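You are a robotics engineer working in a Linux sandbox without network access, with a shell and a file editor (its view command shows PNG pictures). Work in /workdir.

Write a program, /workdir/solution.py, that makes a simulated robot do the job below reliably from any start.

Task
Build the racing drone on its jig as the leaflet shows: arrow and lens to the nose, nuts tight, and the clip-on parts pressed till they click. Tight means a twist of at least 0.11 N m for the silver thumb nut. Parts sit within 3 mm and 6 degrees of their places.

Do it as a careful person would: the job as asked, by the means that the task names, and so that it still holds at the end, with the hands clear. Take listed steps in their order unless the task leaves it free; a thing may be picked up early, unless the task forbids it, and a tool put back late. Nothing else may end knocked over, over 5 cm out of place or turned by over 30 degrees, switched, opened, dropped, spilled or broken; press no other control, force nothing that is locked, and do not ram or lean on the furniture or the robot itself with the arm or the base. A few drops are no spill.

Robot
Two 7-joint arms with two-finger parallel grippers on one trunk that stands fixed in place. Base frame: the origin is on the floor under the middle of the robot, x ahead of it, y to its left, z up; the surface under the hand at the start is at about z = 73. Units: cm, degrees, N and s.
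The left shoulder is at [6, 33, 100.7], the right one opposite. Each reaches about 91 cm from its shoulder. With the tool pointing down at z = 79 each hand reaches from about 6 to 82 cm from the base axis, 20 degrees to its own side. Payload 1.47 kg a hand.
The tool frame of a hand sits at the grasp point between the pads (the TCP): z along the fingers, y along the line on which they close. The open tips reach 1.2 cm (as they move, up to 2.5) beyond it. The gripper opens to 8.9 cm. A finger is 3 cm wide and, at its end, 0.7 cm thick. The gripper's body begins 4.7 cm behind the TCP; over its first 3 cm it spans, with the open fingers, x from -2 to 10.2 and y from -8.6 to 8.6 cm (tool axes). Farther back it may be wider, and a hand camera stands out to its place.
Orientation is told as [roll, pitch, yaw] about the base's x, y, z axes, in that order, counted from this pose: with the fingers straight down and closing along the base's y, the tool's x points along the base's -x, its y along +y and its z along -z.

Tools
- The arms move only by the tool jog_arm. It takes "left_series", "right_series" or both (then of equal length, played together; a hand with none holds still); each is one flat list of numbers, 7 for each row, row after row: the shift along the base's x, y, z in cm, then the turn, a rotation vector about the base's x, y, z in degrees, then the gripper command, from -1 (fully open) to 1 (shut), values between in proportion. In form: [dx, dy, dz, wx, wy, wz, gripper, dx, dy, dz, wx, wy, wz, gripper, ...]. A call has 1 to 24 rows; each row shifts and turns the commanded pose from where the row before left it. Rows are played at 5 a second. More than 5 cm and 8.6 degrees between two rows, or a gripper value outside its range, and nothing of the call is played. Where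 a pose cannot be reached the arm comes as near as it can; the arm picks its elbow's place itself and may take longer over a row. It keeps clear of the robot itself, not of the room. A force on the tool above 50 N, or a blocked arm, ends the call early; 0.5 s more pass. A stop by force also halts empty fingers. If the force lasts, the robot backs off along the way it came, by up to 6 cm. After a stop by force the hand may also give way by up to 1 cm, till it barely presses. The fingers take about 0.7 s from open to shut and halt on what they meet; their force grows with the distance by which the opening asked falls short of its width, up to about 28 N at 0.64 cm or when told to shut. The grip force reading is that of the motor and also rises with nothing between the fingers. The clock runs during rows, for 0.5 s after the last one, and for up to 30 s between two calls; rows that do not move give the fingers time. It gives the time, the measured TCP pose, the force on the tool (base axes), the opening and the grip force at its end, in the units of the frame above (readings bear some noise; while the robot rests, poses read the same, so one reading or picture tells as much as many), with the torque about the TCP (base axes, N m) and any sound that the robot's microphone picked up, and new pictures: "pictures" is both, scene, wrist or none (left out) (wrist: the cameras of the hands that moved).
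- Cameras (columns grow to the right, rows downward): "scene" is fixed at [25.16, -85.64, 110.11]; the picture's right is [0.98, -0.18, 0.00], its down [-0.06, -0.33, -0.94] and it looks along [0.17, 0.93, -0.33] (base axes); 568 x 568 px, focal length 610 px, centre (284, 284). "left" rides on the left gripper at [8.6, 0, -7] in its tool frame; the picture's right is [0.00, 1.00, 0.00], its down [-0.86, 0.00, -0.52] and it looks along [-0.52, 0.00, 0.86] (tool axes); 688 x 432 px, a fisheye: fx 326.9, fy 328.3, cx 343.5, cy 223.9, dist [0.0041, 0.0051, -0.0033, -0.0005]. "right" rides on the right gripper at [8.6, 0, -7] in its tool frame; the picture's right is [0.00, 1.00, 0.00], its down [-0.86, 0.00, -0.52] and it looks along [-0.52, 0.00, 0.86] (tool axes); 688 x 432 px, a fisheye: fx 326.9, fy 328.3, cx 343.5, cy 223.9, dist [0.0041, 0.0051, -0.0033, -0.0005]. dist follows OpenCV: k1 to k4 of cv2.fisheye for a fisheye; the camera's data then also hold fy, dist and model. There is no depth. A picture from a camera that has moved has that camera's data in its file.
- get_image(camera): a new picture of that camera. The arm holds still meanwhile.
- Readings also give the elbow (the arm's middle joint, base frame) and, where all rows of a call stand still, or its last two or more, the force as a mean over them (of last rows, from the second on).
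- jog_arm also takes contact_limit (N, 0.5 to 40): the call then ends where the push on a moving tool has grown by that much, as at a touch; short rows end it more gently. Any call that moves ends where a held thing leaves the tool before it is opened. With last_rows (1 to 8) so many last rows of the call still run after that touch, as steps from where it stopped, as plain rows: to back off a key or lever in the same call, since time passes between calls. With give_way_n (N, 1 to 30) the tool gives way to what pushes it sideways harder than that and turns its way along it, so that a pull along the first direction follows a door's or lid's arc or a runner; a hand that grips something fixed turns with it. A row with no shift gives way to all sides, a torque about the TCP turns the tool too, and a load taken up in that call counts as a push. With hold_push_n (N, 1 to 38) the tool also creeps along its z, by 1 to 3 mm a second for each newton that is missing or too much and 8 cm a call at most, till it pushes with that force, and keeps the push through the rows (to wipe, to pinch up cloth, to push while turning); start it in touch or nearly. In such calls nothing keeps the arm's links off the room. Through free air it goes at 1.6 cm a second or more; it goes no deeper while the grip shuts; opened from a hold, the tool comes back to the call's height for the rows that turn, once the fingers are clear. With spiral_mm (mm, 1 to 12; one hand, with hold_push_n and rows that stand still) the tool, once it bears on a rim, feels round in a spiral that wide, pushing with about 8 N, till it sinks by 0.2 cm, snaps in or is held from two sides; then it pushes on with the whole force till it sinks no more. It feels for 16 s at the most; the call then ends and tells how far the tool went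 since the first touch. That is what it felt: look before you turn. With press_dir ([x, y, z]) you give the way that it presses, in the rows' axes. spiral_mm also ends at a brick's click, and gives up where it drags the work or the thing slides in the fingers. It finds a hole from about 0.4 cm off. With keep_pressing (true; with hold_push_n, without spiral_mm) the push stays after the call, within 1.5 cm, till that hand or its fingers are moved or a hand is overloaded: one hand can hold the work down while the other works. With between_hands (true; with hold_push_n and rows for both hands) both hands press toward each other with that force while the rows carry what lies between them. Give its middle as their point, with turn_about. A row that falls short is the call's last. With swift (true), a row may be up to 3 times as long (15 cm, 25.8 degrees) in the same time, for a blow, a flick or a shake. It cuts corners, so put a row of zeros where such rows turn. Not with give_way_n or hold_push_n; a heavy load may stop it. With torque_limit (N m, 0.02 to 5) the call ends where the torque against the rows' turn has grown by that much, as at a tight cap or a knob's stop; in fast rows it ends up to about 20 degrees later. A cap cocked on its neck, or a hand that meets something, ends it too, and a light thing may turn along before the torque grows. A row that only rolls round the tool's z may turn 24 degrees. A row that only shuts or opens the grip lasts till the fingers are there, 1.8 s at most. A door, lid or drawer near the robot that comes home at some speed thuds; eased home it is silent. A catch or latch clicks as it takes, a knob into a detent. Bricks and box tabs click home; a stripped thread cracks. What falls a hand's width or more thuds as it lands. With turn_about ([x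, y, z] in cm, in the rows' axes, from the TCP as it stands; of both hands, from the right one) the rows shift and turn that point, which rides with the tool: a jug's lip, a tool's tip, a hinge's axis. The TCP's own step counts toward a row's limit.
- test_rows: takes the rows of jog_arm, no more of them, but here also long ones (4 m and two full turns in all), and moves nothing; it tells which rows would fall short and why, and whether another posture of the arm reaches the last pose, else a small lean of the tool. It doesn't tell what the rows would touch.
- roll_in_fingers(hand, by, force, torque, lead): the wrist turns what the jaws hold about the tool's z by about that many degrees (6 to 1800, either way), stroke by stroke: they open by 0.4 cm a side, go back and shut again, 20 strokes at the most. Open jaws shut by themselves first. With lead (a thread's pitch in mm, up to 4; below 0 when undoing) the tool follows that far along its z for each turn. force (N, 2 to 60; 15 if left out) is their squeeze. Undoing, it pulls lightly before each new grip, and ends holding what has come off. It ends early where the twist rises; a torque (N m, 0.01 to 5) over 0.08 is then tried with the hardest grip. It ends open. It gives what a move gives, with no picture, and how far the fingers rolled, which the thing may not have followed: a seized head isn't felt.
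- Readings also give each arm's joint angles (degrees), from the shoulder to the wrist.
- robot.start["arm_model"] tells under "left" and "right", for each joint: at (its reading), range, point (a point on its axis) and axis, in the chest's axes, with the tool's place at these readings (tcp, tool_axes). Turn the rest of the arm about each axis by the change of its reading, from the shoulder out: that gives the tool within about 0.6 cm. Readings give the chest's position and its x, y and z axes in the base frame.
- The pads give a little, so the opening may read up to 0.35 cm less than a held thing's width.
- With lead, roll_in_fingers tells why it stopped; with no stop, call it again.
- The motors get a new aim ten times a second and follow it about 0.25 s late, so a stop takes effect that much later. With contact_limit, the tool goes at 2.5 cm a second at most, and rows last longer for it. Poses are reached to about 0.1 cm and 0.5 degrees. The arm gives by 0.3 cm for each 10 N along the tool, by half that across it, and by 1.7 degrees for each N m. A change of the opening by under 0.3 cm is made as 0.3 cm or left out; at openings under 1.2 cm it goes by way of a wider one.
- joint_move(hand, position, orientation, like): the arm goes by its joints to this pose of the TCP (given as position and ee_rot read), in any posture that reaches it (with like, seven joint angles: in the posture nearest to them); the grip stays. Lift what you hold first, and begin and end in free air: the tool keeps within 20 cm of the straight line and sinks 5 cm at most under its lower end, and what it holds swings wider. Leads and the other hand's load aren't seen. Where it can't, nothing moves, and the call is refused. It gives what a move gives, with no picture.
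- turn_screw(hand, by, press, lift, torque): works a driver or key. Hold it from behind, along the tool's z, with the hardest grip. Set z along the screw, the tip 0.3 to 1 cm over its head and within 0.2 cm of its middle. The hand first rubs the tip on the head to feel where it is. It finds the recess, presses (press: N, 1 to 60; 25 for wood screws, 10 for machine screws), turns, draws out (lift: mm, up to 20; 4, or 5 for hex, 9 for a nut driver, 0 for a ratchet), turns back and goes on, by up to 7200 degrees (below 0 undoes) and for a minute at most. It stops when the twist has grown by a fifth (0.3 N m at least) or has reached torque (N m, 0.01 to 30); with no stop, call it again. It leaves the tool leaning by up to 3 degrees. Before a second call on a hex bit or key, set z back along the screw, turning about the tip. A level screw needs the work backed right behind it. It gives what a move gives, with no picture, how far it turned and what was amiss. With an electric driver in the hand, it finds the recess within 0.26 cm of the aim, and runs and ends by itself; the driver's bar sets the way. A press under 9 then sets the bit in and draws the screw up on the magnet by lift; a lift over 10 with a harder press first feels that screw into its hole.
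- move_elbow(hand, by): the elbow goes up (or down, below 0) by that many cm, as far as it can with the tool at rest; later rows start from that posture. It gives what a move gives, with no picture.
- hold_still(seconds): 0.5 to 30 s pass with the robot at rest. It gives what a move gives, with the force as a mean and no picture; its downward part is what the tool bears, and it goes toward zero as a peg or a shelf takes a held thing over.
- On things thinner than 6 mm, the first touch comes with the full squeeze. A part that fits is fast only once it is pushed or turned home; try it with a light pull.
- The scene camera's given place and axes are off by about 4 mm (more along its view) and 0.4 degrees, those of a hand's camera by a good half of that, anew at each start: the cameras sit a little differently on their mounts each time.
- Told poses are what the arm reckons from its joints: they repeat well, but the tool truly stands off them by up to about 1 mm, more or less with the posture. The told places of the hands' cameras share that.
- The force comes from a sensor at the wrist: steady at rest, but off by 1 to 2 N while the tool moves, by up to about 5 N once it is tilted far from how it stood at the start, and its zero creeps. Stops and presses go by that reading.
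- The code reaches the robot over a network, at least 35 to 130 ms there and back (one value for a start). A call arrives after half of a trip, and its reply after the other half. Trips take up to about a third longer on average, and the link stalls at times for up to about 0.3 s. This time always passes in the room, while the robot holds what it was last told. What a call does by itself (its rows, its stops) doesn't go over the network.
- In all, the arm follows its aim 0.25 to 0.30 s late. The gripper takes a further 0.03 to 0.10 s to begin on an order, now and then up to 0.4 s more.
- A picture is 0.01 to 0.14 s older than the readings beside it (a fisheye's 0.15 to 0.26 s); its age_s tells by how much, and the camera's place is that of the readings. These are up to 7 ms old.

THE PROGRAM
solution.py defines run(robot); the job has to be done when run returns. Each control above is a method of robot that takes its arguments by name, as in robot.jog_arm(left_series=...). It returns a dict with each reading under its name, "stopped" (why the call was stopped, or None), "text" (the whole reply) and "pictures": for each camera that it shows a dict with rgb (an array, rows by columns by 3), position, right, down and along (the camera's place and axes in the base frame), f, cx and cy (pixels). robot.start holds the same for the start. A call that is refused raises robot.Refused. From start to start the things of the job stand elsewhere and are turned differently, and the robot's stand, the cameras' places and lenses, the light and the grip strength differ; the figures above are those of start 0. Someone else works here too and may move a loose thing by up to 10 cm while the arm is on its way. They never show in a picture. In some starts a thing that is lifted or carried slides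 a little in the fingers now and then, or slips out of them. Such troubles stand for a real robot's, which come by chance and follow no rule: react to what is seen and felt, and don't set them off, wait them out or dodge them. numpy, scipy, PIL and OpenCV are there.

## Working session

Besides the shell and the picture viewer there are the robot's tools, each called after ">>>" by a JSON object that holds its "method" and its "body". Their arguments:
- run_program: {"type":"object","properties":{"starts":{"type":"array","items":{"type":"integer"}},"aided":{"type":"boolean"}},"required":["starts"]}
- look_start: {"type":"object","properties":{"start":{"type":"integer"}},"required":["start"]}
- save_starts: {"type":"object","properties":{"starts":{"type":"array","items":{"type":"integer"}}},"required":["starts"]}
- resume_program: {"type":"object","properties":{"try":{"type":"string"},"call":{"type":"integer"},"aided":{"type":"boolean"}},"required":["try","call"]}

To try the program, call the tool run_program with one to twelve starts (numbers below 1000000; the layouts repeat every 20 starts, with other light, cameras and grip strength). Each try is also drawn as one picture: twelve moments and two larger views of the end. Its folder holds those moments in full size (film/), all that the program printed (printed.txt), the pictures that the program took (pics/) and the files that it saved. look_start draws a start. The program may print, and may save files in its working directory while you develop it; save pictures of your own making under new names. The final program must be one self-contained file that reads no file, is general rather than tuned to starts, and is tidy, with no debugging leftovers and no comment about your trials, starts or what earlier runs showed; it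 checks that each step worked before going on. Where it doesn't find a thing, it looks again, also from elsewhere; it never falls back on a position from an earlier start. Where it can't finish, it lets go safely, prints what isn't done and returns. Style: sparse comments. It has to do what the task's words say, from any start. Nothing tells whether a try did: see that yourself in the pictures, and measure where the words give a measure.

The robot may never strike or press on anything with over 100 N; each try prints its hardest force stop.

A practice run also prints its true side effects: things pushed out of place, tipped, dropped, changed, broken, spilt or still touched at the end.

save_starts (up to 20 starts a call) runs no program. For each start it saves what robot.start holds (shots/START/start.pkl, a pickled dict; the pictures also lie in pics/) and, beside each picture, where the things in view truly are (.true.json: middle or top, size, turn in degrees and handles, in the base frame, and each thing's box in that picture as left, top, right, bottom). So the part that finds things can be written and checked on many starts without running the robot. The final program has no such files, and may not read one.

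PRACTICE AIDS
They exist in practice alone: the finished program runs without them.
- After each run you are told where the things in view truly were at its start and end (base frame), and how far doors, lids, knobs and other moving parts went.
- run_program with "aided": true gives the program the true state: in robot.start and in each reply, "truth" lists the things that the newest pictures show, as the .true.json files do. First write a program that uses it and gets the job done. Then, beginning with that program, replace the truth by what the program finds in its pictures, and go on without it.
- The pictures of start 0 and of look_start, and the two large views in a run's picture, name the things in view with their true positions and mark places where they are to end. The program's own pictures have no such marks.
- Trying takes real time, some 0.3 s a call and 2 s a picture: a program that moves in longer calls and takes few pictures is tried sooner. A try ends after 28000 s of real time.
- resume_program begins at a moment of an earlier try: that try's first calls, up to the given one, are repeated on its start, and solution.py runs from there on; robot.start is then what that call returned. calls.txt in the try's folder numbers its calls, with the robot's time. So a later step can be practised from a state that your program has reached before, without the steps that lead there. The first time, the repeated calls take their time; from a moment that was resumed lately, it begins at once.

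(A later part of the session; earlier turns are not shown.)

```bash
cd /workdir; wc -l src/*.py dev/h_*.py; cat src/a_core.py
```

```text
  390 src/a_core.py
  218 src/b_parts.py
  201 src/c_sight.py
  167 src/d_motion.py
   69 src/e_plan.py
  258 src/f_task.py
   30 dev/h_base.py
   20 dev/h_cal.py
   33 dev/h_e1.py
 1386 total
"""Builds the racing drone on its jig. Units: cm, degrees, N."""

from functools import lru_cache

import cv2
import numpy as np
from scipy import ndimage
from scipy.optimize import least_squares
from scipy.spatial.transform import Rotation

X, Y, Z = np.eye(3)
DOWN = np.diag([-1.0, 1.0, -1.0])
CAMERA = np.array([8.6, 0.0, -7.0])
SIGHT = np.array([-0.5173, 0.0, 0.8558])
WIDEST = 8.88


# ---------------------------------------------------------------- geometry

def rot(vector):
    return Rotation.from_rotvec(np.asarray(vector, float), degrees=True).as_matrix()


def rotvec(matrix):
    return Rotation.from_matrix(matrix).as_rotvec(degrees=True)


def pose(place=(0, 0, 0), turn=None):
    """A 4x4 pose; turn is a matrix, or an angle about z."""
    T = np.eye(4)
    T[:3, 3] = place
    if turn is not None:
        T[:3, :3] = rot(Z * turn) if np.isscalar(turn) else turn
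    return T


def inv(T):
    return pose(-T[:3, :3].T @ T[:3, 3], T[:3, :3].T)


def carry(T, points):
    return np.asarray(points, float) @ T[:3, :3].T + T[:3, 3]


def shifted(T, by):
    return pose(T[:3, 3] + by, T[:3, :3])


def nudged(T, d):
    return T @ pose(d[:3], rot(d[3:6]))


def offset(A, B):
    """The six numbers that nudge A into B."""
    D = inv(A) @ B
    return np.r_[D[:3, 3], rotvec(D[:3, :3])]


def yaw_of(T):
    return float(np.degrees(np.arctan2(T[1, 0] - T[0, 1], T[0, 0] + T[1, 1])))


def tilt_of(T):
    return float(np.degrees(np.arccos(np.clip(T[2, 2], -1, 1))))


def wrap(angle, period=360.0):
    return (angle + period / 2) % period - period / 2


def heading(angle):
    return np.array([np.cos(np.radians(angle)), np.sin(np.radians(angle)), 0.0])


def norm(v):
    return float(np.linalg.norm(v))


def unit(v):
    return v / (np.linalg.norm(v, axis=-1, keepdims=True) + 1e-12)


def tool(yaw, pitch=0.0):
    """Tool axes; at yaw 0 the camera is on the robot's side and looks ahead."""
    return rot(Z * yaw) @ rot(Y * pitch) @ DOWN


def tip_reach(gap):
    """How far the finger tips reach beyond the TCP at this opening."""
    return float(np.sqrt(5.5 ** 2 - (3.5465 - (WIDEST - gap) / 2) ** 2) - 3.02)


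def rectangle(x0, x1, y0, y1):
    return np.array([[x1, y0], [x1, y1], [x0, y1], [x0, y0]], float)


def circle(radius, x=0.0, y=0.0, sides=24):
    a = (np.arange(sides) + 0.5) * 2 * np.pi / sides
    return np.c_[x + radius * 1.004 * np.cos(a), y + radius * 1.004 * np.sin(a)]


def rounded(corners, radius):
    corners = np.asarray(corners, float)
    out = []
    for a, b, c in zip(np.roll(corners, 1, 0), corners, np.roll(corners, -1, 0)):
        u, v = unit(a - b), unit(c - b)
        half = np.arccos(np.clip(u @ v, -1, 1)) / 2
        cut = min(radius / np.tan(half), 0.49 * norm(a - b), 0.49 * norm(c - b))
        w = np.sin(half)
        for s in np.linspace(0, 1, 4):
            k = np.array([(1 - s) ** 2, 2 * s * (1 - s) * w, s * s])
            out.append(k @ [b + u * cut, b, b + v * cut] / k.sum())
    return np.array(out)


def mirrored(quarter):
    """A full outline from its first quadrant, listed anticlockwise."""
    q = np.asarray(quarter, float)
    return np.vstack([q, q[::-1] * [-1, 1], -q, q[::-1] * [1, -1]])


CORNERS = [(1, 1), (-1, 1), (-1, -1), (1, -1)]


class Shape:
    """Sampled edges of a rigid thing, and convex solids that hide what lies behind them."""

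    def __init__(self, spacing=0.12):
        self.spacing = spacing
        self.rows, self.solids = [], []
        self._edges = self._cloud = None

    def edge(self, a, b, face1, face2, tone, crease=False):
        n = max(1, int(round(norm(b - a) / self.spacing)))
        share = norm(b - a) / n / self.spacing
        for s in (np.arange(n) + 0.5) / n:
            self.rows.append(np.r_[a + s * (b - a), unit(b - a), face1, face2, TONES.index(tone), crease, share])

    def prism(self, outline, z0, z1, tone, edges='tbv', solid=True, frame=np.eye(4)):
        """edges: t, b, v are the top, bottom and upright ones where they bound the picture of the body;
        c adds the top's rim where a side shows below it."""
        outline = np.asarray(outline, float)
        low, high = (carry(frame, np.c_[outline, np.full(len(outline), z)]) for z in (z0, z1))
        up = frame[:3, 2]
        sides = unit(np.cross(np.roll(low, -1, 0) - low, up))
        for i in range(len(outline)):
            j = (i + 1) % len(outline)
            if 't' in edges:
                self.edge(high[i], high[j], up, sides[i], tone)
            if 'c' in edges:
                self.edge(high[i], high[j], up, sides[i], 'any', True)
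            if 'b' in edges:
                self.edge(low[i], low[j], -up, sides[i], tone)
            if 'v' in edges and np.cross(sides[i - 1], sides[i]) @ up > 0:
                self.edge(low[i], high[i], sides[i - 1], sides[i], tone)
        if solid:
            normals = np.vstack([sides, up, -up])
            corners = np.vstack([low, high])
            self.solids.append((normals, (corners @ normals.T).max(0), corners))
        return self

    def block(self, outline, z0, z1, frame=np.eye(4)):
        return self.prism(outline, z0, z1, None, '', True, frame)

    def mark(self, outline, z, tone, frame=np.eye(4)):
        """A flat patch, or the mouth of a hole, on a face that looks along z."""
        p = carry(frame, np.c_[outline, np.full(len(outline), z)])
        up = frame[:3, 2]
        for a, b in zip(p, np.roll(p, -1, 0)):
            self.edge(a, b, up, unit(np.cross(b - a, up)), tone, 2)
        return self

    def add(self, other, T=np.eye(4), edges=True):
        R = T[:3, :3]
        if edges and other.rows:
            e = other.edges.copy()
            e[:, :12] = (e[:, :12].reshape(-1, 4, 3) @ R.T).reshape(-1, 12)
            e[:, :3] += T[:3, 3]
            self.rows += list(e)
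        for normals, limits, corners in other.solids:
            self.solids.append((normals @ R.T, limits + normals @ R.T @ T[:3, 3], carry(T, corners)))
        return self

    @property
    def edges(self):
        if self._edges is None or len(self._edges) != len(self.rows):
            self._edges = np.array(self.rows)
        return self._edges

    @property
    def corners(self):
        return np.vstack([s[2] for s in self.solids])

    def hides(self, points, eye, grow=-0.02):
        """Which of the points are hidden from the eye."""
        hidden = np.zeros(len(points), bool)
        way = eye - points
        for normals, limits, _ in self.solids:
            room = limits + grow - points @ normals.T
            rate = way @ normals.T
            t = room / np.where(np.abs(rate) < 1e-9, 1e-9, rate)
            enter = np.where(rate < 0, t, 0).max(1)
            leave = np.where(rate >= 0, t, 1).min(1)
            hidden |= enter < leave
        return hidden

    @property
    def cloud(self):
        """Points along the solids' edges, about half a centimetre apart."""
        if self._cloud is None:
            points = []
            for _, _, corners in self.solids:
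                low, high = np.split(corners, 2)
                for a, b in zip(np.vstack([low, high, low]), np.vstack([np.roll(low, 1, 0), np.roll(high, 1, 0), high])):
                    points.append(np.linspace(a, b, int(min(norm(b - a) / 0.5, 12)) + 2))
            points = np.vstack(points)
            self._cloud = points[np.unique(np.rint(points / 0.15), axis=0, return_index=True)[1]]
        return self._cloud

    def clearance(self, points):
        """About how far each point is from the solids; below 0 inside them."""
        out = np.full(len(points), 99.0)
        for normals, limits, _ in self.solids:
            out = np.minimum(out, (points @ normals.T - limits).max(1))
        return out


# ---------------------------------------------------------------- pictures

# What sets a body off from its surroundings, as weights on log R, G, B.
CONTRASTS = {
    'dark': (-0.33, -0.34, -0.33), 'bright': (0.33, 0.34, 0.33), 'any': (0.33, 0.34, 0.33),
    'orange': (1.0, -0.3, -0.7), 'yellow': (0.5, 0.5, -1.0), 'green': (-0.5, 1.0, -0.5),
    'red': (1.0, -0.7, -0.3), 'blue': (-1.0, 0.0, 1.0), 'purple': (0.4, -1.0, 0.6), 'grey': (-3.0, 0.0, 3.0),
}
TONES = list(CONTRASTS)
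WEIGHTS = np.array(list(CONTRASTS.values()), np.float32)


def sample(image, uv):
    flat = np.ascontiguousarray(uv, np.float32).reshape(-1, 2)
    count = len(flat)
    flat = np.pad(flat, ((0, -count % 512), (0, 0))).reshape(-1, 512, 2)
    out = cv2.remap(image, flat, None, cv2.INTER_LINEAR, borderMode=cv2.BORDER_REPLICATE)
    return out.reshape((-1,) + image.shape[2:])[:count].reshape(uv.shape[:-1] + image.shape[2:])


class View:
    """A hand camera's picture, with the tool's pose and the opening when it was taken."""

    def __init__(self, picture, tcp, gap, mount=np.zeros(6)):
        self.rgb = np.asarray(picture['rgb'], np.float32)
        self.focal = np.array([picture['f'], picture['fy']], float)
        self.centre = np.array([picture['cx'], picture['cy']], float)
        self.bend = np.asarray(picture['dist'], float)
        axes = np.array([picture['right'], picture['down'], picture['along']], float).T
        self.told = pose(picture['position'], Rotation.from_matrix(axes).as_matrix())
        self.tcp, self.gap, self.maps = tcp, gap, None
        self.cam = nudged(self.told, mount)
        self.logs = np.log(cv2.GaussianBlur(self.rgb, (0, 0), 0.6) + 14)

    @property
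    def eye(self):
        return self.cam[:3, 3]

    def pixels(self, points):
        p = (np.asarray(points, float) - self.eye) @ self.cam[:3, :3]
        r = np.hypot(p[..., 0], p[..., 1]) + 1e-12
        t = np.arctan2(r, p[..., 2])
        k, s = self.bend, np.minimum(t * t, 2.0)
        bent = t * (1 + s * (k[0] + s * (k[1] + s * (k[2] + s * k[3]))))
        return self.centre + self.focal * p[..., :2] * (bent / r)[..., None]

    def rays(self, uv):
        q = (np.asarray(uv, float) - self.centre) / self.focal
        bent = np.linalg.norm(q, axis=-1) + 1e-12
        k, t = self.bend, bent
        for _ in range(4):
            s = t * t
            t = bent / (1 + s * (k[0] + s * (k[1] + s * (k[2] + s * k[3]))))
        return np.concatenate([q * (np.sin(t) / bent)[..., None], np.cos(t)[..., None]], -1) @ self.cam[:3, :3].T

    def shows(self, uv, border=4):
        h, w = self.rgb.shape[:2]
        return ((uv > border) & (uv < [w - 1 - border, h - 1 - border])).all(-1) & (
            np.linalg.norm(uv - self.centre, axis=-1) < 325)

    def colours(self, points):
        return sample(self.rgb, self.pixels(points))


class Outline:
    """The edges of a shape that one view can show, and how they move in it with the shape's pose."""

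    def __init__(self, view, shape, T, screens=(), most=700):
        self.view, self.T = view, T
        e = shape.edges
        eye = carry(inv(T), view.eye)
        sight = unit(eye - e[:, :3])
        f1, f2 = (sight * e[:, 6:9]).sum(1), (sight * e[:, 9:12]).sum(1)
        e = e[np.choose(e[:, 13].astype(int), [f1 * f2 < 0, (f1 > 0.15) & (f2 > 0.25), f1 > 0.2])]
        e = e[view.shows(view.pixels(carry(T, e[:, :3])))]
        e = e[~shape.hides(e[:, :3], eye)]
        for screen, where, grow in screens:
            local = inv(where)
            e = e[~screen.hides(carry(local @ T, e[:, :3]), carry(local, view.eye), grow)]
        if len(e) > most:
            e = e[np.linspace(0, len(e) - 1, most).astype(int)]
        self.points, self.tone, self.share = e[:, :3], e[:, 12].astype(int), e[:, 14]
        self.tangent = e[:, 3:6]
        self.outward = np.where(e[:, 13:14] == 2, e[:, 9:12], e[:, 6:9] + e[:, 9:12])
        self.place(T)

    def place(self, T):
        self.T = T
        self.uv = self.view.pixels(carry(T, self.points))
        step = np.stack([self.view.pixels(carry(T, self.points + 0.01 * a)) - self.uv for a in (X, Y, Z)], -1) / 0.01
        along = unit(np.einsum('nij,nj->ni', step, self.tangent))
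        self.normal = np.c_[along[:, 1], -along[:, 0]]
        self.normal *= np.sign(np.einsum('ni,nij,nj->n', self.normal, step, self.outward) + 1e-9)[:, None]
        self.motion = np.concatenate([step, np.radians(np.cross(self.points[:, None], step))], -1)
        self.slope = np.einsum('ni,nij->nj', self.normal, self.motion)

    def contrast(self, uv, width):
        step = self.normal * width
        d = ((sample(self.view.logs, uv - step) - sample(self.view.logs, uv + step)) * WEIGHTS[self.tone]).sum(-1)
        return np.where(self.tone == TONES.index('any'), np.abs(d), d)

    def scores(self, nudges, width):
        """How well the edges match the picture after each of these small changes of pose."""
        pick = np.einsum('nij,kj->kni', self.motion, nudges) + self.uv
        return (np.tanh(np.maximum(self.contrast(pick, width), -0.1) / 0.45) * self.share).sum(1)

    def measure(self, reach):
        """How far outside each model edge the picture's edge lies (pixels), and how much that counts."""
        steps = np.arange(-reach, reach + 0.01, 0.5)
        c = self.contrast(self.uv + steps[:, None, None] * self.normal, 1.0)
        peak = np.zeros_like(c, bool)
        peak[1:-1] = (c[1:-1] >= c[:-2]) & (c[1:-1] > c[2:])
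        worth = np.where(peak, c, 0) * np.exp(-0.5 * (steps[:, None] / (0.7 * reach)) ** 2)
        best = worth.argmax(0)
        every = np.arange(len(best))
        strength = np.where(worth[best, every] > 0, c[best, every], 0)
        near = np.arange(-2, 2.01, 0.5)
        rgb = sample(self.view.rgb, self.uv + (steps[best] + near[:, None])[..., None] * self.normal)
        change = rgb[-2:].mean(0) - rgb[:2].mean(0)
        rise = np.maximum((np.diff(rgb, axis=0) * change).sum(-1), 0) ** 2
        fine = (rise * (near[1:, None] - 0.25)).sum(0) / (rise.sum(0) + 1e-9)
        return steps[best] + fine, np.clip((strength - 0.05) / 0.25, 0, 1) * self.share


def search(outlines, spans, width):
    """The best change of pose on a grid; spans holds (reach, step) for each of its six numbers."""
    axes = [np.arange(-round(r / s), round(r / s) + 1) * s if r else [0.0] for r, s in spans]
    grid = np.stack(np.meshgrid(*axes, indexing='ij'), -1).reshape(-1, 6)
    total = np.concatenate([sum(o.scores(part, width) for o in outlines)
                            for part in np.array_split(grid, len(grid) // 1500 + 1)])
    reach = np.array([r or 1.0 for r, _ in spans])
    return grid[(total * (1 - 0.03 * ((grid / reach) ** 2).sum(1))).argmax()]


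class Fit:
    """The pose at which a shape's edges match the views, near a guess that is good to about sigma."""

    def __init__(self, shape, views, guess, sigma, screens=lambda view: (), start=None, reaches=(4, 3, 2.5, 2, 2, 2)):
        T = guess if start is None else start
        weight = np.r_[1 / np.asarray(sigma, float) ** 2, 1 / 0.3 ** 2]
        swell = 0.0
        self.T, self.support, self.count, self.cov = T, 0.0, 0, np.diag(np.square(sigma))
        for turn, reach in enumerate(reaches):
            if turn % 3 == 0:
                self.outlines = [o for o in (Outline(v, shape, T, screens(v)) for v in views) if len(o.points)]
                if not self.outlines:
                    return
            for o in self.outlines:
                o.place(T)
            gaps, worth = np.hstack([o.measure(reach) for o in self.outlines])
            A = np.vstack([np.c_[o.slope, o.tone != TONES.index('any')] for o in self.outlines])
            prior = np.r_[offset(T, guess), 0]
            d = np.r_[np.zeros(6), swell]
            for _ in range(5):
                w = worth / (1 + ((gaps - A @ d) / (0.3 * reach)) ** 2) ** 2 * 0.6
                H = A.T @ (A * w[:, None]) + np.diag(weight)
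                d = np.linalg.solve(H, A.T @ (w * gaps) + weight * prior)
            T, swell = nudged(T, d), d[6]
        share = np.hstack([o.share for o in self.outlines])
        self.T, self.count, self.swell = T, float(share.sum()), swell
        self.misses, self.worth = gaps - A @ d, worth
        self.support = float((np.minimum(2 * worth, share) * (np.abs(self.misses) < 1.0)).sum() / self.count)
        self.cov = np.linalg.inv(H)[:6, :6]
```

```bash
cd /workdir; cat src/b_parts.py src/c_sight.py
```

```text
# ---------------------------------------------------------------- the kit
# Each part's origin is at its underside, with x towards the nose.

POST, PIN, MOTOR = 2.7, 1.525, 7.46
PLATE_TOP, POST_TIP, PIN_TIP, SHAFT_TIP = 1.667, 6.8, 4.55, 3.1
NOSE_SOCKET, TAIL_SOCKET, SOCKET_DEPTH = 5.8, -5.82, 0.52


def square(half):
    return rectangle(-half, half, -half, half)


def corner_patch(a, b, inner, outer):
    return rectangle(*sorted((a * inner, a * outer)), *sorted((b * inner, b * outer)))


def walls(shape, x, a, b, thick, z0, z1):
    for r in (rectangle(x - a - thick, x - a, -b, b), rectangle(x + a, x + a + thick, -b, b),
              rectangle(x - a - thick, x + a + thick, b, b + thick),
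              rectangle(x - a - thick, x + a + thick, -b - thick, -b)):
        shape.block(r, z0, z1)


def jig_shape():
    s = Shape(0.2).prism(rounded(square(9.92), 0.9), 0, 0.38, 'grey', 'tb')
    for a, b in CORNERS:
        s.prism(circle(1.07, a * 7.99, b * 7.99), 0.38, PLATE_TOP, 'dark')
        s.mark(circle(0.11, a * 2.5, b * 9.0, 8), 0.585, 'dark')
        s.block(circle(0.3, a * POST, b * POST, 6), PLATE_TOP, POST_TIP)
        s.block(circle(0.2, a * PIN, b * PIN, 6), PLATE_TOP, PIN_TIP)
        s.block(rectangle(*sorted((a * 4.6, a * 6.9)), *sorted((b * 2.0, b * 2.6))), 0.3, PLATE_TOP + 0.3)
    for a in (1, -1):
        s.block(rectangle(*sorted((a * 7.4, a * 8.1)), -1.55, 1.55), 0.3, PLATE_TOP + 0.3)
    plate = rounded(mirrored([[7.525, 2.02], [4.12, 2.02], [3.45, 3.49]]), 0.5)
    s.prism(plate, PLATE_TOP - 0.25, PLATE_TOP, 'dark', 't', False)
    s.block(square(3.33), PLATE_TOP - 0.25, PLATE_TOP).block(rectangle(-7.2, 7.2, -3.1, 3.1), 0.3, PLATE_TOP - 0.25)
    rim = PLATE_TOP + SOCKET_DEPTH
    for tone, x, a, b in (('orange', NOSE_SOCKET, 1.11, 1.4), ('green', TAIL_SOCKET, 1.0, 1.0)):
        s.prism(rectangle(x - a - 0.19, x + a + 0.19, -b - 0.19, b + 0.19), PLATE_TOP, rim, tone, 'tbv', False)
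        s.prism(rectangle(x - a, x + a, -b, b)[::-1], PLATE_TOP, rim, tone, 'tb', False)
        walls(s, x, a, b, 0.19, PLATE_TOP, rim)
    return s


def arm_shape(colour):
    """The origin is the post hole, and x points to the motor."""
    outline = np.array([[-2.43, -0.65], [1.4, -0.74], [6.0, -0.6], [6.0, 0.6], [1.4, 0.74], [-2.43, 0.65]])
    ends = rounded(outline, 0.35)
    s = Shape().prism(np.vstack([ends[:4], outline[1:5], ends[-4:]]), 0, 0.5, 'dark')
    s.rows = [row for row in s.rows if row[0] < 5.7]
    s.prism(circle(1.45, MOTOR), 0, 0.5, 'dark', 'b').block(circle(1.3, MOTOR, 0, 8), 0.5, 0.85)
    s.prism(circle(1.335, MOTOR), 0.85, 2.08, colour).block(circle(0.3, MOTOR, 0, 6), 2.08, SHAFT_TIP)
    s.prism(rectangle(3.15, 4.26, -0.45, 0.45), 0.5, 0.72, colour, 'tb')
    return s.mark(circle(0.28, 0, 0, 16), 0.5, 'any').mark(circle(0.2, -1.662, 0, 12), 0.5, 'any')


def clamp_shape():
    ear = np.array([[2.387, 1.2], [3.376, 2.02], [3.376, 3.2]])
    s = Shape().prism(rounded(mirrored(np.vstack([ear, ear[::-1, ::-1]])), 0.65), 0, 0.3, 'yellow', 'tbv', False)
    s.block(square(2.35), 0, 0.3)
    for a, b in CORNERS:
        s.block(corner_patch(a, b, 2.1, 3.25), 0, 0.3)
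        s.mark(circle(0.28, a * POST, b * POST, 16), 0.3, 'any').mark(circle(0.2, a * PIN, b * PIN, 12), 0.3, 'any')
    return s


def board_shape(colour):
    s = Shape().prism(rounded(square(2.045), 0.3), 0.34, 0.5, colour)
    for a, b in CORNERS:
        s.prism(circle(0.425, a * PIN, b * PIN, 16), 0.5, 0.8, 'any' if colour == 'purple' else 'orange')
        s.mark(circle(0.195, a * PIN, b * PIN, 12), 0.8, 'dark').block(circle(0.425, a * PIN, b * PIN, 8), 0, 0.34)
    if colour == 'purple':
        half = [[0.79, 0.83], [0.79, 0.32], [0.0, 0.32]]
        return s.mark([[1.82, 0]] + half + [[x, -y] for x, y in half[::-1]], 0.5, 'bright')
    return s.block(rectangle(-1.7, 1.7, -1.0, 1.0), 0.5, 0.8)


def pod_shape():
    s = Shape().prism(rounded(rectangle(-0.985, 0.985, -1.28, 1.28), 0.25), 0, 2.63, 'orange', 'tbvc')
    return s.prism(circle(0.655), 0.5, 1.88, 'dark', frame=pose((0, 0, 1.4), rot(Y * 75)))


def antenna_shape():
    s = Shape().prism(rounded(square(0.89), 0.25), 0, 1.9, 'green')
    return s.prism(circle(0.245, sides=12), 1.9, 4.23, 'dark', 'v').prism(circle(0.697), 4.23, 5.95, 'green')


def deck_shape():
    outline = rounded(mirrored([[4.185, 1.7], [3.39, 2.25], [3.39, 3.39], [2.07, 3.39], [1.16, 2.39]]), 0.3)
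    s = Shape().prism(outline, 2.8, 3.07, 'dark', 'tbv', False)
    s.block(rectangle(-3.38, 3.38, -2.38, 2.38), 2.8, 3.07).block(rectangle(-4.15, 4.15, -1.7, 1.7), 2.8, 3.07)
    for a, b in CORNERS:
        s.block(corner_patch(a, b, 1.9, 3.35), 2.8, 3.07)
        s.prism(circle(0.455, a * POST, b * POST, 16), 0, 2.8, 'purple', 'bv')
        s.mark(circle(0.285, a * POST, b * POST, 16), 3.07, 'dark')
    walls(s, 0, 3.76, 1.51, 0.25, 3.07, 3.35)
    return s.mark(rectangle(-3.755, 3.755, -1.505, 1.505), 3.35, 'any')


def nut_shape():
    s = Shape(0.08).prism(circle(0.87), 0.35, 1.3, 'any', 'tbvc').block(circle(0.5, sides=8), 0, 0.35)
    return s.mark(circle(0.252, sides=16), 1.3, 'dark')


def battery_shape():
    return Shape(0.16).prism(rounded(rectangle(-3.68, 3.68, -1.43, 1.43), 0.24), 0, 3.03, 'yellow', 'tbvc')


def propeller_shape(colour):
    s = Shape().prism(circle(0.69), 0, 1.1, colour, 'bv').prism(circle(0.665), 1.1, 1.38, 'any', 'tv')
    s.mark(circle(0.455), 1.6, 'any').block(circle(0.5, sides=8), 1.38, 1.6)
    span = [1.0, 2.0, 3.2, 4.5, 5.5, 6.28]
    low = np.c_[span, [0.25, 0.36, 0.52, 0.66, 0.84, 0.67], [0.33, 0.24, 0.21, 0.25, 0.3, 0.48]]
    high = np.c_[span, [-0.29, -0.52, -0.78, -0.89, -0.77, -0.31], [0.64, 0.72, 0.73, 0.69, 0.66, 0.61]]
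    for angle in (0.0, 120.0, 240.0):
        blade = pose(turn=angle)
        rim = carry(blade, np.vstack([high, low[::-1]]))
        for a, b in zip(rim, rim[1:]):
            s.edge(a, b, Z, unit(np.cross(b - a, Z)), colour, 2)
        s.block([[0.7, -0.25], [3.6, -0.85], [6.25, -0.5], [6.25, 0.75], [0.7, 0.25]], 0.4, 0.6, blade)
    return s


def ring(radius, z, count=8, x=0.0):
    return np.c_[circle(radius, x, 0, count), np.full(count, z)]


def dots(xs, ys, z):
    return np.array([(x, y, z) for x in xs for y in ys], float)


def spun(points, times):
    return np.vstack([carry(pose(turn=360.0 * k / times), points) for k in range(times)])


class Kind:
    """A sort of part. spots lists the colours it shows from above; a colour with - is one it doesn't show there."""

    def __init__(self, name, shape, period, spots, lies=np.eye(4)):
        self.name, self.shape, self.period, self.spots, self.lies = name, shape, period, spots, lies
        self.radius = float(np.linalg.norm(carry(lies, shape.corners)[:, :2], axis=1).max())


def arm_kind(colour):
    return Kind(colour + ' arm', arm_shape(colour), 360, [
        (colour, np.vstack([ring(1.05, 2, 8, MOTOR), dots([3.7], [0], 0.5)])),
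        ('dark', dots([-2, -1, 0.7, 1.5, 2.3, 5], [-0.3, 0.3], 0.5)),
        ('-dark', np.vstack([dots([-1.5, 0.5, 2.5, 4], [-1.4, 1.4], 0.5), dots([-3.2], [-0.3, 0, 0.3], 0.5)]))])


def propeller_kind(colour):
    blade = dots([1.8, 2.6, 3.4, 4.2, 5.0, 5.7], [-0.2, 0.1], 0.5)
    return Kind(colour + ' propeller', propeller_shape(colour), 120, [
        (colour, carry(pose(turn=angle), blade)) for angle in (0.0, 120.0, 240.0)] + [
        ('-' + colour, spun(np.vstack([dots([-2, -4], [0], 0.5), dots([4], [-1.6, 1.6], 0.5)]), 3))])


JIG = Kind('jig', jig_shape(), 360, [
    ('orange', np.vstack([dots([4.6, 7.0], [-1, 0, 1], 2), dots([5.3, 6.3], [-1.5, 1.5], 2)])),
    ('green', np.vstack([dots([-4.75, -6.9], [-0.6, 0.6], 2), dots([-5.3, -6.3], [-1.1, 1.1], 2)])),
    ('dark', dots([-3.5, -0.5, 0.5, 3.5], [-0.7, 0.7], 1.5)),
    ('pale', np.vstack([dots([-9, -5, 0, 5, 9], [-5.5, 5.5], 0.5), dots([-5, 0, 5], [-9, 9], 0.5)]))])
ARMS = {colour: arm_kind(colour) for colour in ('red', 'blue')}
PROPELLERS = {colour: propeller_kind(colour) for colour in ('red', 'blue')}
CLAMP = Kind('clamp plate', clamp_shape(), 90, [
    ('yellow', spun(dots([1, 2], [0, 2], 1.5), 4)), ('yellow', spun([[3.1, 2.4, 1.5], [2.4, 3.1, 1.5]], 4)),
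    ('-yellow', spun([[3, 0.6, 1.5], [3, -0.6, 1.5], [3.9, 2.7, 1.5], [3.9, -2.7, 1.5]], 4))], pose((0, 0, 1.2)))
SPEED = Kind('speed board', board_shape('green'), 180, [
    ('green', dots([-0.7, 0, 0.7], [-1.25, 1.25], 0.5)), ('-plain', spun(dots([1.75], [-1.5, 0, 1.5], 0.5), 4)),
    ('-green', dots([-1.2, 0, 1.2], [-0.5, 0.5], 1)), ('golden', dots([-PIN, PIN], [-PIN, PIN], 1)),
    ('plain', spun(dots([2.7], [-1.3, 1.3], 0.5), 4))])
FLIGHT = Kind('flight board', board_shape('purple'), 360, [
    ('purple', np.vstack([dots([-0.7, 0, 0.7], [-1.2, 1.2], 0.5), dots([1.7], [-0.75, 0.75], 0.5)])),
    ('-purple', dots([0.3, 0.7, 1.1], [0], 0.5)), ('-light', dots([-0.5, -0.8], [0], 0.5)),
    ('light', dots([0.4, 0.7, 1.0], [0], 0.5)), ('plain', spun(dots([2.7], [-1.3, 1.3], 0.5), 4))])
POD = Kind('camera pod', pod_shape(), 360, [
    ('orange', dots([-0.6, 0, 0.6], [-0.9, 0, 0.9], 2.5)), ('dark', dots([1.35, 1.6], [-0.25, 0.25], 2)),
    ('-orange', np.vstack([dots([-0.5, 0.5], [-2, 2], 1.5), dots([-1.8, 1.8], [-0.8, 0.8], 1.5)])),
    ('plain', ring(3.2, 0))])
ANTENNA = Kind('antenna', antenna_shape(), 360, [
    ('green', dots([-2.7, -2.1, -1.4], [-0.65, 0, 0.65], 1.5)), ('green', dots([1.6, 2.1, 2.6], [-0.35, 0.35], 1)),
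    ('dark', dots([-0.5, 0, 0.5], [0], 1)),
    ('-green', np.vstack([dots([0], [-0.8, 0.8], 1), dots([1.7, 2.5], [-1, 1], 1), dots([-3.6, 3.6], [0], 1)])),
    ('plain', dots([-2, 0, 2], [-2.2, 2.2], 0))], pose((-3, 0, 0.92), rot(Y * 92)))
DECK = Kind('deck', deck_shape(), 180, [
    ('dark', dots([-3.7, -2, 0, 2, 3.7], [-1.2, 1.2], 3)), ('dark', dots([-2.7, 2.7], [-2.2, 2.2, -3.1, 3.1], 3)),
    ('-dark', np.vstack([dots([-0.6, 0.6], [-3.2, 3.2], 3), dots([-2.7, 2.7], [-4.2, 4.2], 3)])),
    ('-dark', dots([-5, 5], [-2.5, 0, 2.5], 3))])
NUT = Kind('nut', nut_shape(), 1, [
    ('pit', dots([0], [0], 1.25)), ('pale', ring(0.6, 1.25)), ('plain', ring(1.9, 0)), ('-pale', ring(1.4, 1.25))])
BATTERY = Kind('battery', battery_shape(), 180, [
    ('yellow', dots([-3.2, -1.6, 0, 1.6, 3.2], [-1, 1], 3)), ('yellow', dots([-3.2, 0, 3.2], [-1, 1], 0)),
    ('-yellow', np.vstack([dots([-2.5, 0, 2.5], [-2.1, 2.1], z) for z in (0, 3)] + [dots([-4.4, 4.4], [0], 3)]))])
KIT = {ARMS['red']: 2, ARMS['blue']: 2, CLAMP: 1, SPEED: 1, FLIGHT: 1, ANTENNA: 1, POD: 1, DECK: 1, NUT: 4,
       BATTERY: 1, PROPELLERS['red']: 2, PROPELLERS['blue']: 2}


@lru_cache(maxsize=None)
def finger_shape(gap):
    """Both fingers with their links, in the tool's frame."""
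    s = Shape()
    for side in (1, -1):
        finger = pose((0, side * gap / 2, tip_reach(gap) + 0.05), np.array([side * X, -Z, side * Y]).T)
        s.prism(rounded(rectangle(-1.52, 1.52, 0.16, 3.8), 0.3), 0, 0.21, 'dark', frame=finger)
        s.prism(rounded(rectangle(-1.57, 1.57, 0, 4.0), 0.45), 0.21, 0.68, 'dark', frame=finger)
        s.block(rectangle(-1.15, 1.15, 1.3, 4.5), 0.6, 1.25, finger)
        s.block(rectangle(-1.9, 1.9, 3.6, 8), 0.1, 3.5, finger)
    return s


def fingers(gap):
    return finger_shape(round(float(gap), 2))


BODY = Shape().block(rectangle(-3.8, 3.8, -6.5, 6.5), -18, -4.7).block(rectangle(-7, 0, -3.5, 3.5), -16, -8)
BODY.block(rectangle(0, 10.6, -1.8, 1.8), -15, -5.2).block(circle(6, sides=8), -34, -15)


# ---------------------------------------------------------------- finding things

CHROMA = np.array([[2, -1, -1], [0, 3 ** 0.5, -3 ** 0.5]], np.float32).T / 6 ** 0.5
TABLE_TINT = np.array([0.094, 0.092], np.float32)
HUES = {'red': (5, 15), 'orange': (35, 8), 'yellow': (53, 7), 'golden': (48, 18), 'green': (125, 40),
        'blue': (-138, 26), 'purple': (-80, 22)}


def ramp(x, low, high):
    return np.clip((x - low) / (high - low), 0, 1)


def blurred(image, sigma):
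    return cv2.GaussianBlur(image, (0, 0), sigma)


def unhidden(view):
    """The pixels that show neither the hand nor the lens's rim."""
    mask = np.zeros(view.rgb.shape[:2], np.uint8)
    cv2.circle(mask, tuple(int(c) for c in view.centre), 315, 1, -1)
    mask[395:] = 0
    for _, _, corners in fingers(view.gap).solids:
        hull = cv2.convexHull(np.int32(view.pixels(carry(view.tcp, corners))))
        cv2.fillConvexPoly(mask, hull, 0)
    return cv2.erode(mask, np.ones((15, 15), np.uint8)).astype(np.float32)


def colour_maps(view, level):
    """For each named colour, how much each pixel looks like it, judged against the table around it."""
    seen = unhidden(view)
    image = np.dstack([view.logs.mean(-1), view.logs @ CHROMA])
    small = cv2.resize(image, None, fx=0.25, fy=0.25, interpolation=cv2.INTER_AREA)
    uv = np.dstack(np.meshgrid(np.arange(small.shape[1]), np.arange(small.shape[0]))) * 4 + 1.5
    rays = view.rays(uv)
    ground = view.eye + rays * ((level - view.eye[2]) / np.minimum(rays[..., 2:], -0.01))
    usable = (sample(seen, uv) > 0.9) & (np.abs(ground[..., :2] - [55, 5]) < [35, 62]).all(-1)
    usable = usable if usable.sum() > 300 else sample(seen, uv) > 0.9
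    values = small[usable]
    values = values[values[:, 0] > np.percentile(values[:, 0], 85) - 0.5]
    votes = values[::len(values) // 300 + 1]
    alike = (np.abs(votes[:, None, 1:] - votes[:, 1:]).max(-1) < 0.025).sum(1)
    common = votes[alike > 0.2 * alike.max()]
    warmth = common[:, 1:] @ TABLE_TINT
    table = np.median(common[warmth > np.percentile(warmth, 85) - 0.002], 0)
    local = np.broadcast_to(table, small.shape)
    for tolerance in ([0.45, 0.028, 0.028], [0.15, 0.025, 0.025]):
        weight = (usable & (np.abs(small - local) < tolerance).all(-1)).astype(np.float32)
        local = (blurred(small * weight[..., None], 12) + 0.01 * table) / (blurred(weight, 12) + 0.01)[..., None]
    image = image - cv2.resize(local, image.shape[1::-1])
    light, tint = image[..., 0], image[..., 1:] + TABLE_TINT
    strength, hue = np.linalg.norm(tint, axis=-1), np.degrees(np.arctan2(tint[..., 1], tint[..., 0]))
    maps = {name: ramp(strength, 0.17, 0.3) * ramp(np.abs(wrap(hue - mid)), width + 10, width)
            for name, (mid, width) in HUES.items()}
    smooth = blurred(image[..., 1:], 1.0)
    plain = ramp(np.linalg.norm(smooth, axis=-1), 0.11, 0.06)
    maps.update(dark=ramp(light, -0.5, -0.85) * ramp(strength, 0.45, 0.25), light=ramp(light, -0.5, -0.1),
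                plain=plain * ramp(light, -0.9, -0.6), bare=plain * ramp(np.abs(light), 0.3, 0.18),
                pale=ramp(smooth @ TABLE_TINT / (TABLE_TINT @ TABLE_TINT), -0.15, -0.55) * ramp(light, -0.8, -0.5)
                * ramp(strength, 0.3, 0.2), level=light, seen=seen)
    return {name: (m * seen).astype(np.float32) for name, m in maps.items()}


class Plan:
    """The colours of one or more views, laid out on the table's plane or on planes above it."""

    def __init__(self, views, level, middle, reach, cell):
        for view in views:
            view.maps = view.maps or colour_maps(view, level)
        self.views, self.level, self.cell = views, level, cell
        steps = np.arange(-int(reach / cell), int(reach / cell) + 1) * cell
        self.xy = np.stack(np.meshgrid(steps, steps, indexing='ij'), -1) + middle[:2]
        self.sources, self.layers = {}, {}

    def source(self, z):
        if z not in self.sources:
            points = np.dstack([self.xy, np.full(self.xy.shape[:2], self.level + z)])
            uvs = [view.pixels(points).astype(np.float32) for view in self.views]
            weights = np.ones((1, 1, 1), np.float32)
            if len(uvs) > 1:
                weights = np.float32([sample(view.maps['seen'], uv) * unit(view.eye - points)[..., 2] ** 12
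                                      for view, uv in zip(self.views, uvs)])
                weights /= weights.sum(0) + 1e-4
            self.sources[z] = list(zip(self.views, uvs, weights))
        return self.sources[z]

    def layer(self, colour, z=0.0):
        if (colour, z) not in self.layers:
            if colour[0] == '-':
                out = self.layer('seen', z) - self.layer(colour[1:], z)
            elif colour in ('pit', 'crease'):
                width, low, high = (0.9, 0.1, 0.45) if colour == 'pit' else (3.0, 0.05, 0.3)
                light = self.layer('level', z)
                depth = ndimage.grey_closing(light, int(width / self.cell) | 1) - light
                out = ramp(ndimage.maximum_filter(depth, int(0.2 / self.cell) | 1), low, high)
            else:
                out = sum(w * cv2.remap(view.maps[colour], uv, None, cv2.INTER_LINEAR)
                          for view, uv, w in self.source(z))
            self.layers[colour, z] = out
        return self.layers[colour, z]

    def match(self, spots, yaws, least):
        """The (score, pose) of each place where these spots show their colours."""
        pad = int(max(np.linalg.norm(points[:, :2], axis=1).max() for _, points in spots) / self.cell) + 2
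        n = len(self.xy) - 2 * pad
        best, angles = np.zeros((2, n, n), np.float32)
        for yaw in yaws:
            score = np.ones((n, n), np.float32)
            for colour, points in spots:
                total = np.zeros((n, n), np.float32)
                cells = np.rint(carry(pose(turn=yaw), points)[:, :2] / self.cell).astype(int) + pad
                for (i, j), z in zip(cells, points[:, 2]):
                    total += self.layer(colour, z)[i:i + n, j:j + n]
                score *= total / len(points)
            angles[score > best] = yaw
            best = np.maximum(best, score)
        xy, found = self.xy[pad:-pad, pad:-pad], []
        best += 0.02 * blurred(best, 1.5)
        while best.max() > least and len(found) < 15:
            cell = np.unravel_index(best.argmax(), best.shape)
            found.append((float(best[cell]), pose([*xy[cell], self.level], float(angles[cell]))))
            best[np.linalg.norm(xy - xy[cell], axis=-1) < 1.6] = 0
        return found

    def find(self, kind, least=0.2):
        return [Thing(kind, T @ kind.lies, score)
                for score, T in self.match(kind.spots, np.arange(0.0, kind.period, 7.5), least)]


class Thing:
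    def __init__(self, kind, T, score=1.0):
        self.kind, self.T, self.score = kind, T, score

    @property
    def place(self):
        return (self.T @ inv(self.kind.lies))[:3, 3]


def sightings(views, level, kinds):
    """Each thing that the views suggest, the likeliest first."""
    found = []
    for view in views:
        height = view.eye[2] - level
        plan = Plan([view], level, view.eye, height, 0.2)
        for thing in (thing for kind in kinds for thing in plan.find(kind)):
            thing.score *= 1 - 0.25 * norm(thing.place[:2] - view.eye[:2]) / height
            found.append(thing)
    return sorted(found, key=lambda thing: -thing.score)


class Table:
    """Where the table is bare, and where the leaflet stands, from views of all of it."""

    def __init__(self, views, level, jig):
        plan = Plan(views, level, np.array([58.0, 4.0]), 76, 0.4)
        self.xy, self.level, self.cell = plan.xy, level, plan.cell
        self.bare = plan.layer('plain') > 0.5
        labels, _ = ndimage.label(ndimage.binary_opening(self.bare, iterations=3))
        top = labels == 1 + np.argmax(np.bincount(labels.ravel(), minlength=2)[1:])
        self.rim = cv2.convexHull(np.float32(self.xy[top]))[:, 0]
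        self.leaflet = self.find_leaflet(Plan(views, level, carry(jig, [-22, 0, 0]), 45, 0.25), jig)

    def find_leaflet(self, plan, jig):
        """Finds the shadow along the leaflet's foot, and takes the leaflet as a wedge that leans back from it."""
        along = np.arange(-20.5, 21, 1.0)
        spots = [('crease', dots([0], along, 0)), ('plain', dots([1.5, 2.5], along[::2], 0)),
                 ('-crease', dots([0], [-23.5, -22.5, 22.5, 23.5], 0)), ('-bare', dots([-3, -5, -7], along[::2], 0))]
        found = [T for _, T in plan.match(spots, yaw_of(jig) + np.arange(-30, 30.1, 1.0), 0.05)
                 if carry(inv(jig), T[:3, 3])[0] < -13]
        foot, half = (found[0], 22.5) if found else (jig @ pose((-19, 0, 0)), 35)
        return Shape().block([[0.3, -1], [0.3, 0], [-13.5, 29], [-45, 29], [-45, -1]], -half, half,
                             foot @ pose(turn=rot(X * 90)))

    def within(self, xy, margin):
        sides = unit(np.roll(self.rim, -1, 0) - self.rim)
        inward = np.c_[-sides[:, 1], sides[:, 0]]
        return (xy @ inward.T - (self.rim * inward).sum(1) > margin).all(-1)

    def cells(self, points):
        return np.clip(np.rint((points[..., :2] - self.xy[0, 0]) / self.cell), 0, len(self.xy) - 1).astype(np.int32)

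    def footprint(self, things):
        mask = np.zeros(self.bare.shape, np.uint8)
        for thing in things:
            for _, _, corners in thing.kind.shape.solids:
                cv2.fillConvexPoly(mask, cv2.convexHull(self.cells(carry(thing.T, corners))[:, ::-1].copy()), 1)
        return mask > 0

    def sort_out(self, found, wanted, taken):
        """Picks the wanted number of each kind, none of them on top of another."""
        things, mask = [], self.footprint(taken)
        for thing in found:
            if sum(t.kind is thing.kind for t in things) >= wanted.get(thing.kind, 0):
                continue
            core = carry(thing.T @ inv(thing.kind.lies), thing.kind.spots[0][1])
            if (self.within(thing.place[:2], 0.5) and self.leaflet.clearance(thing.place[None])[0] > 0.5
                    and mask[tuple(self.cells(core).T)].mean() < 0.2):
                things.append(thing)
                mask |= ndimage.binary_dilation(self.footprint([thing]), iterations=2)
        return things
```

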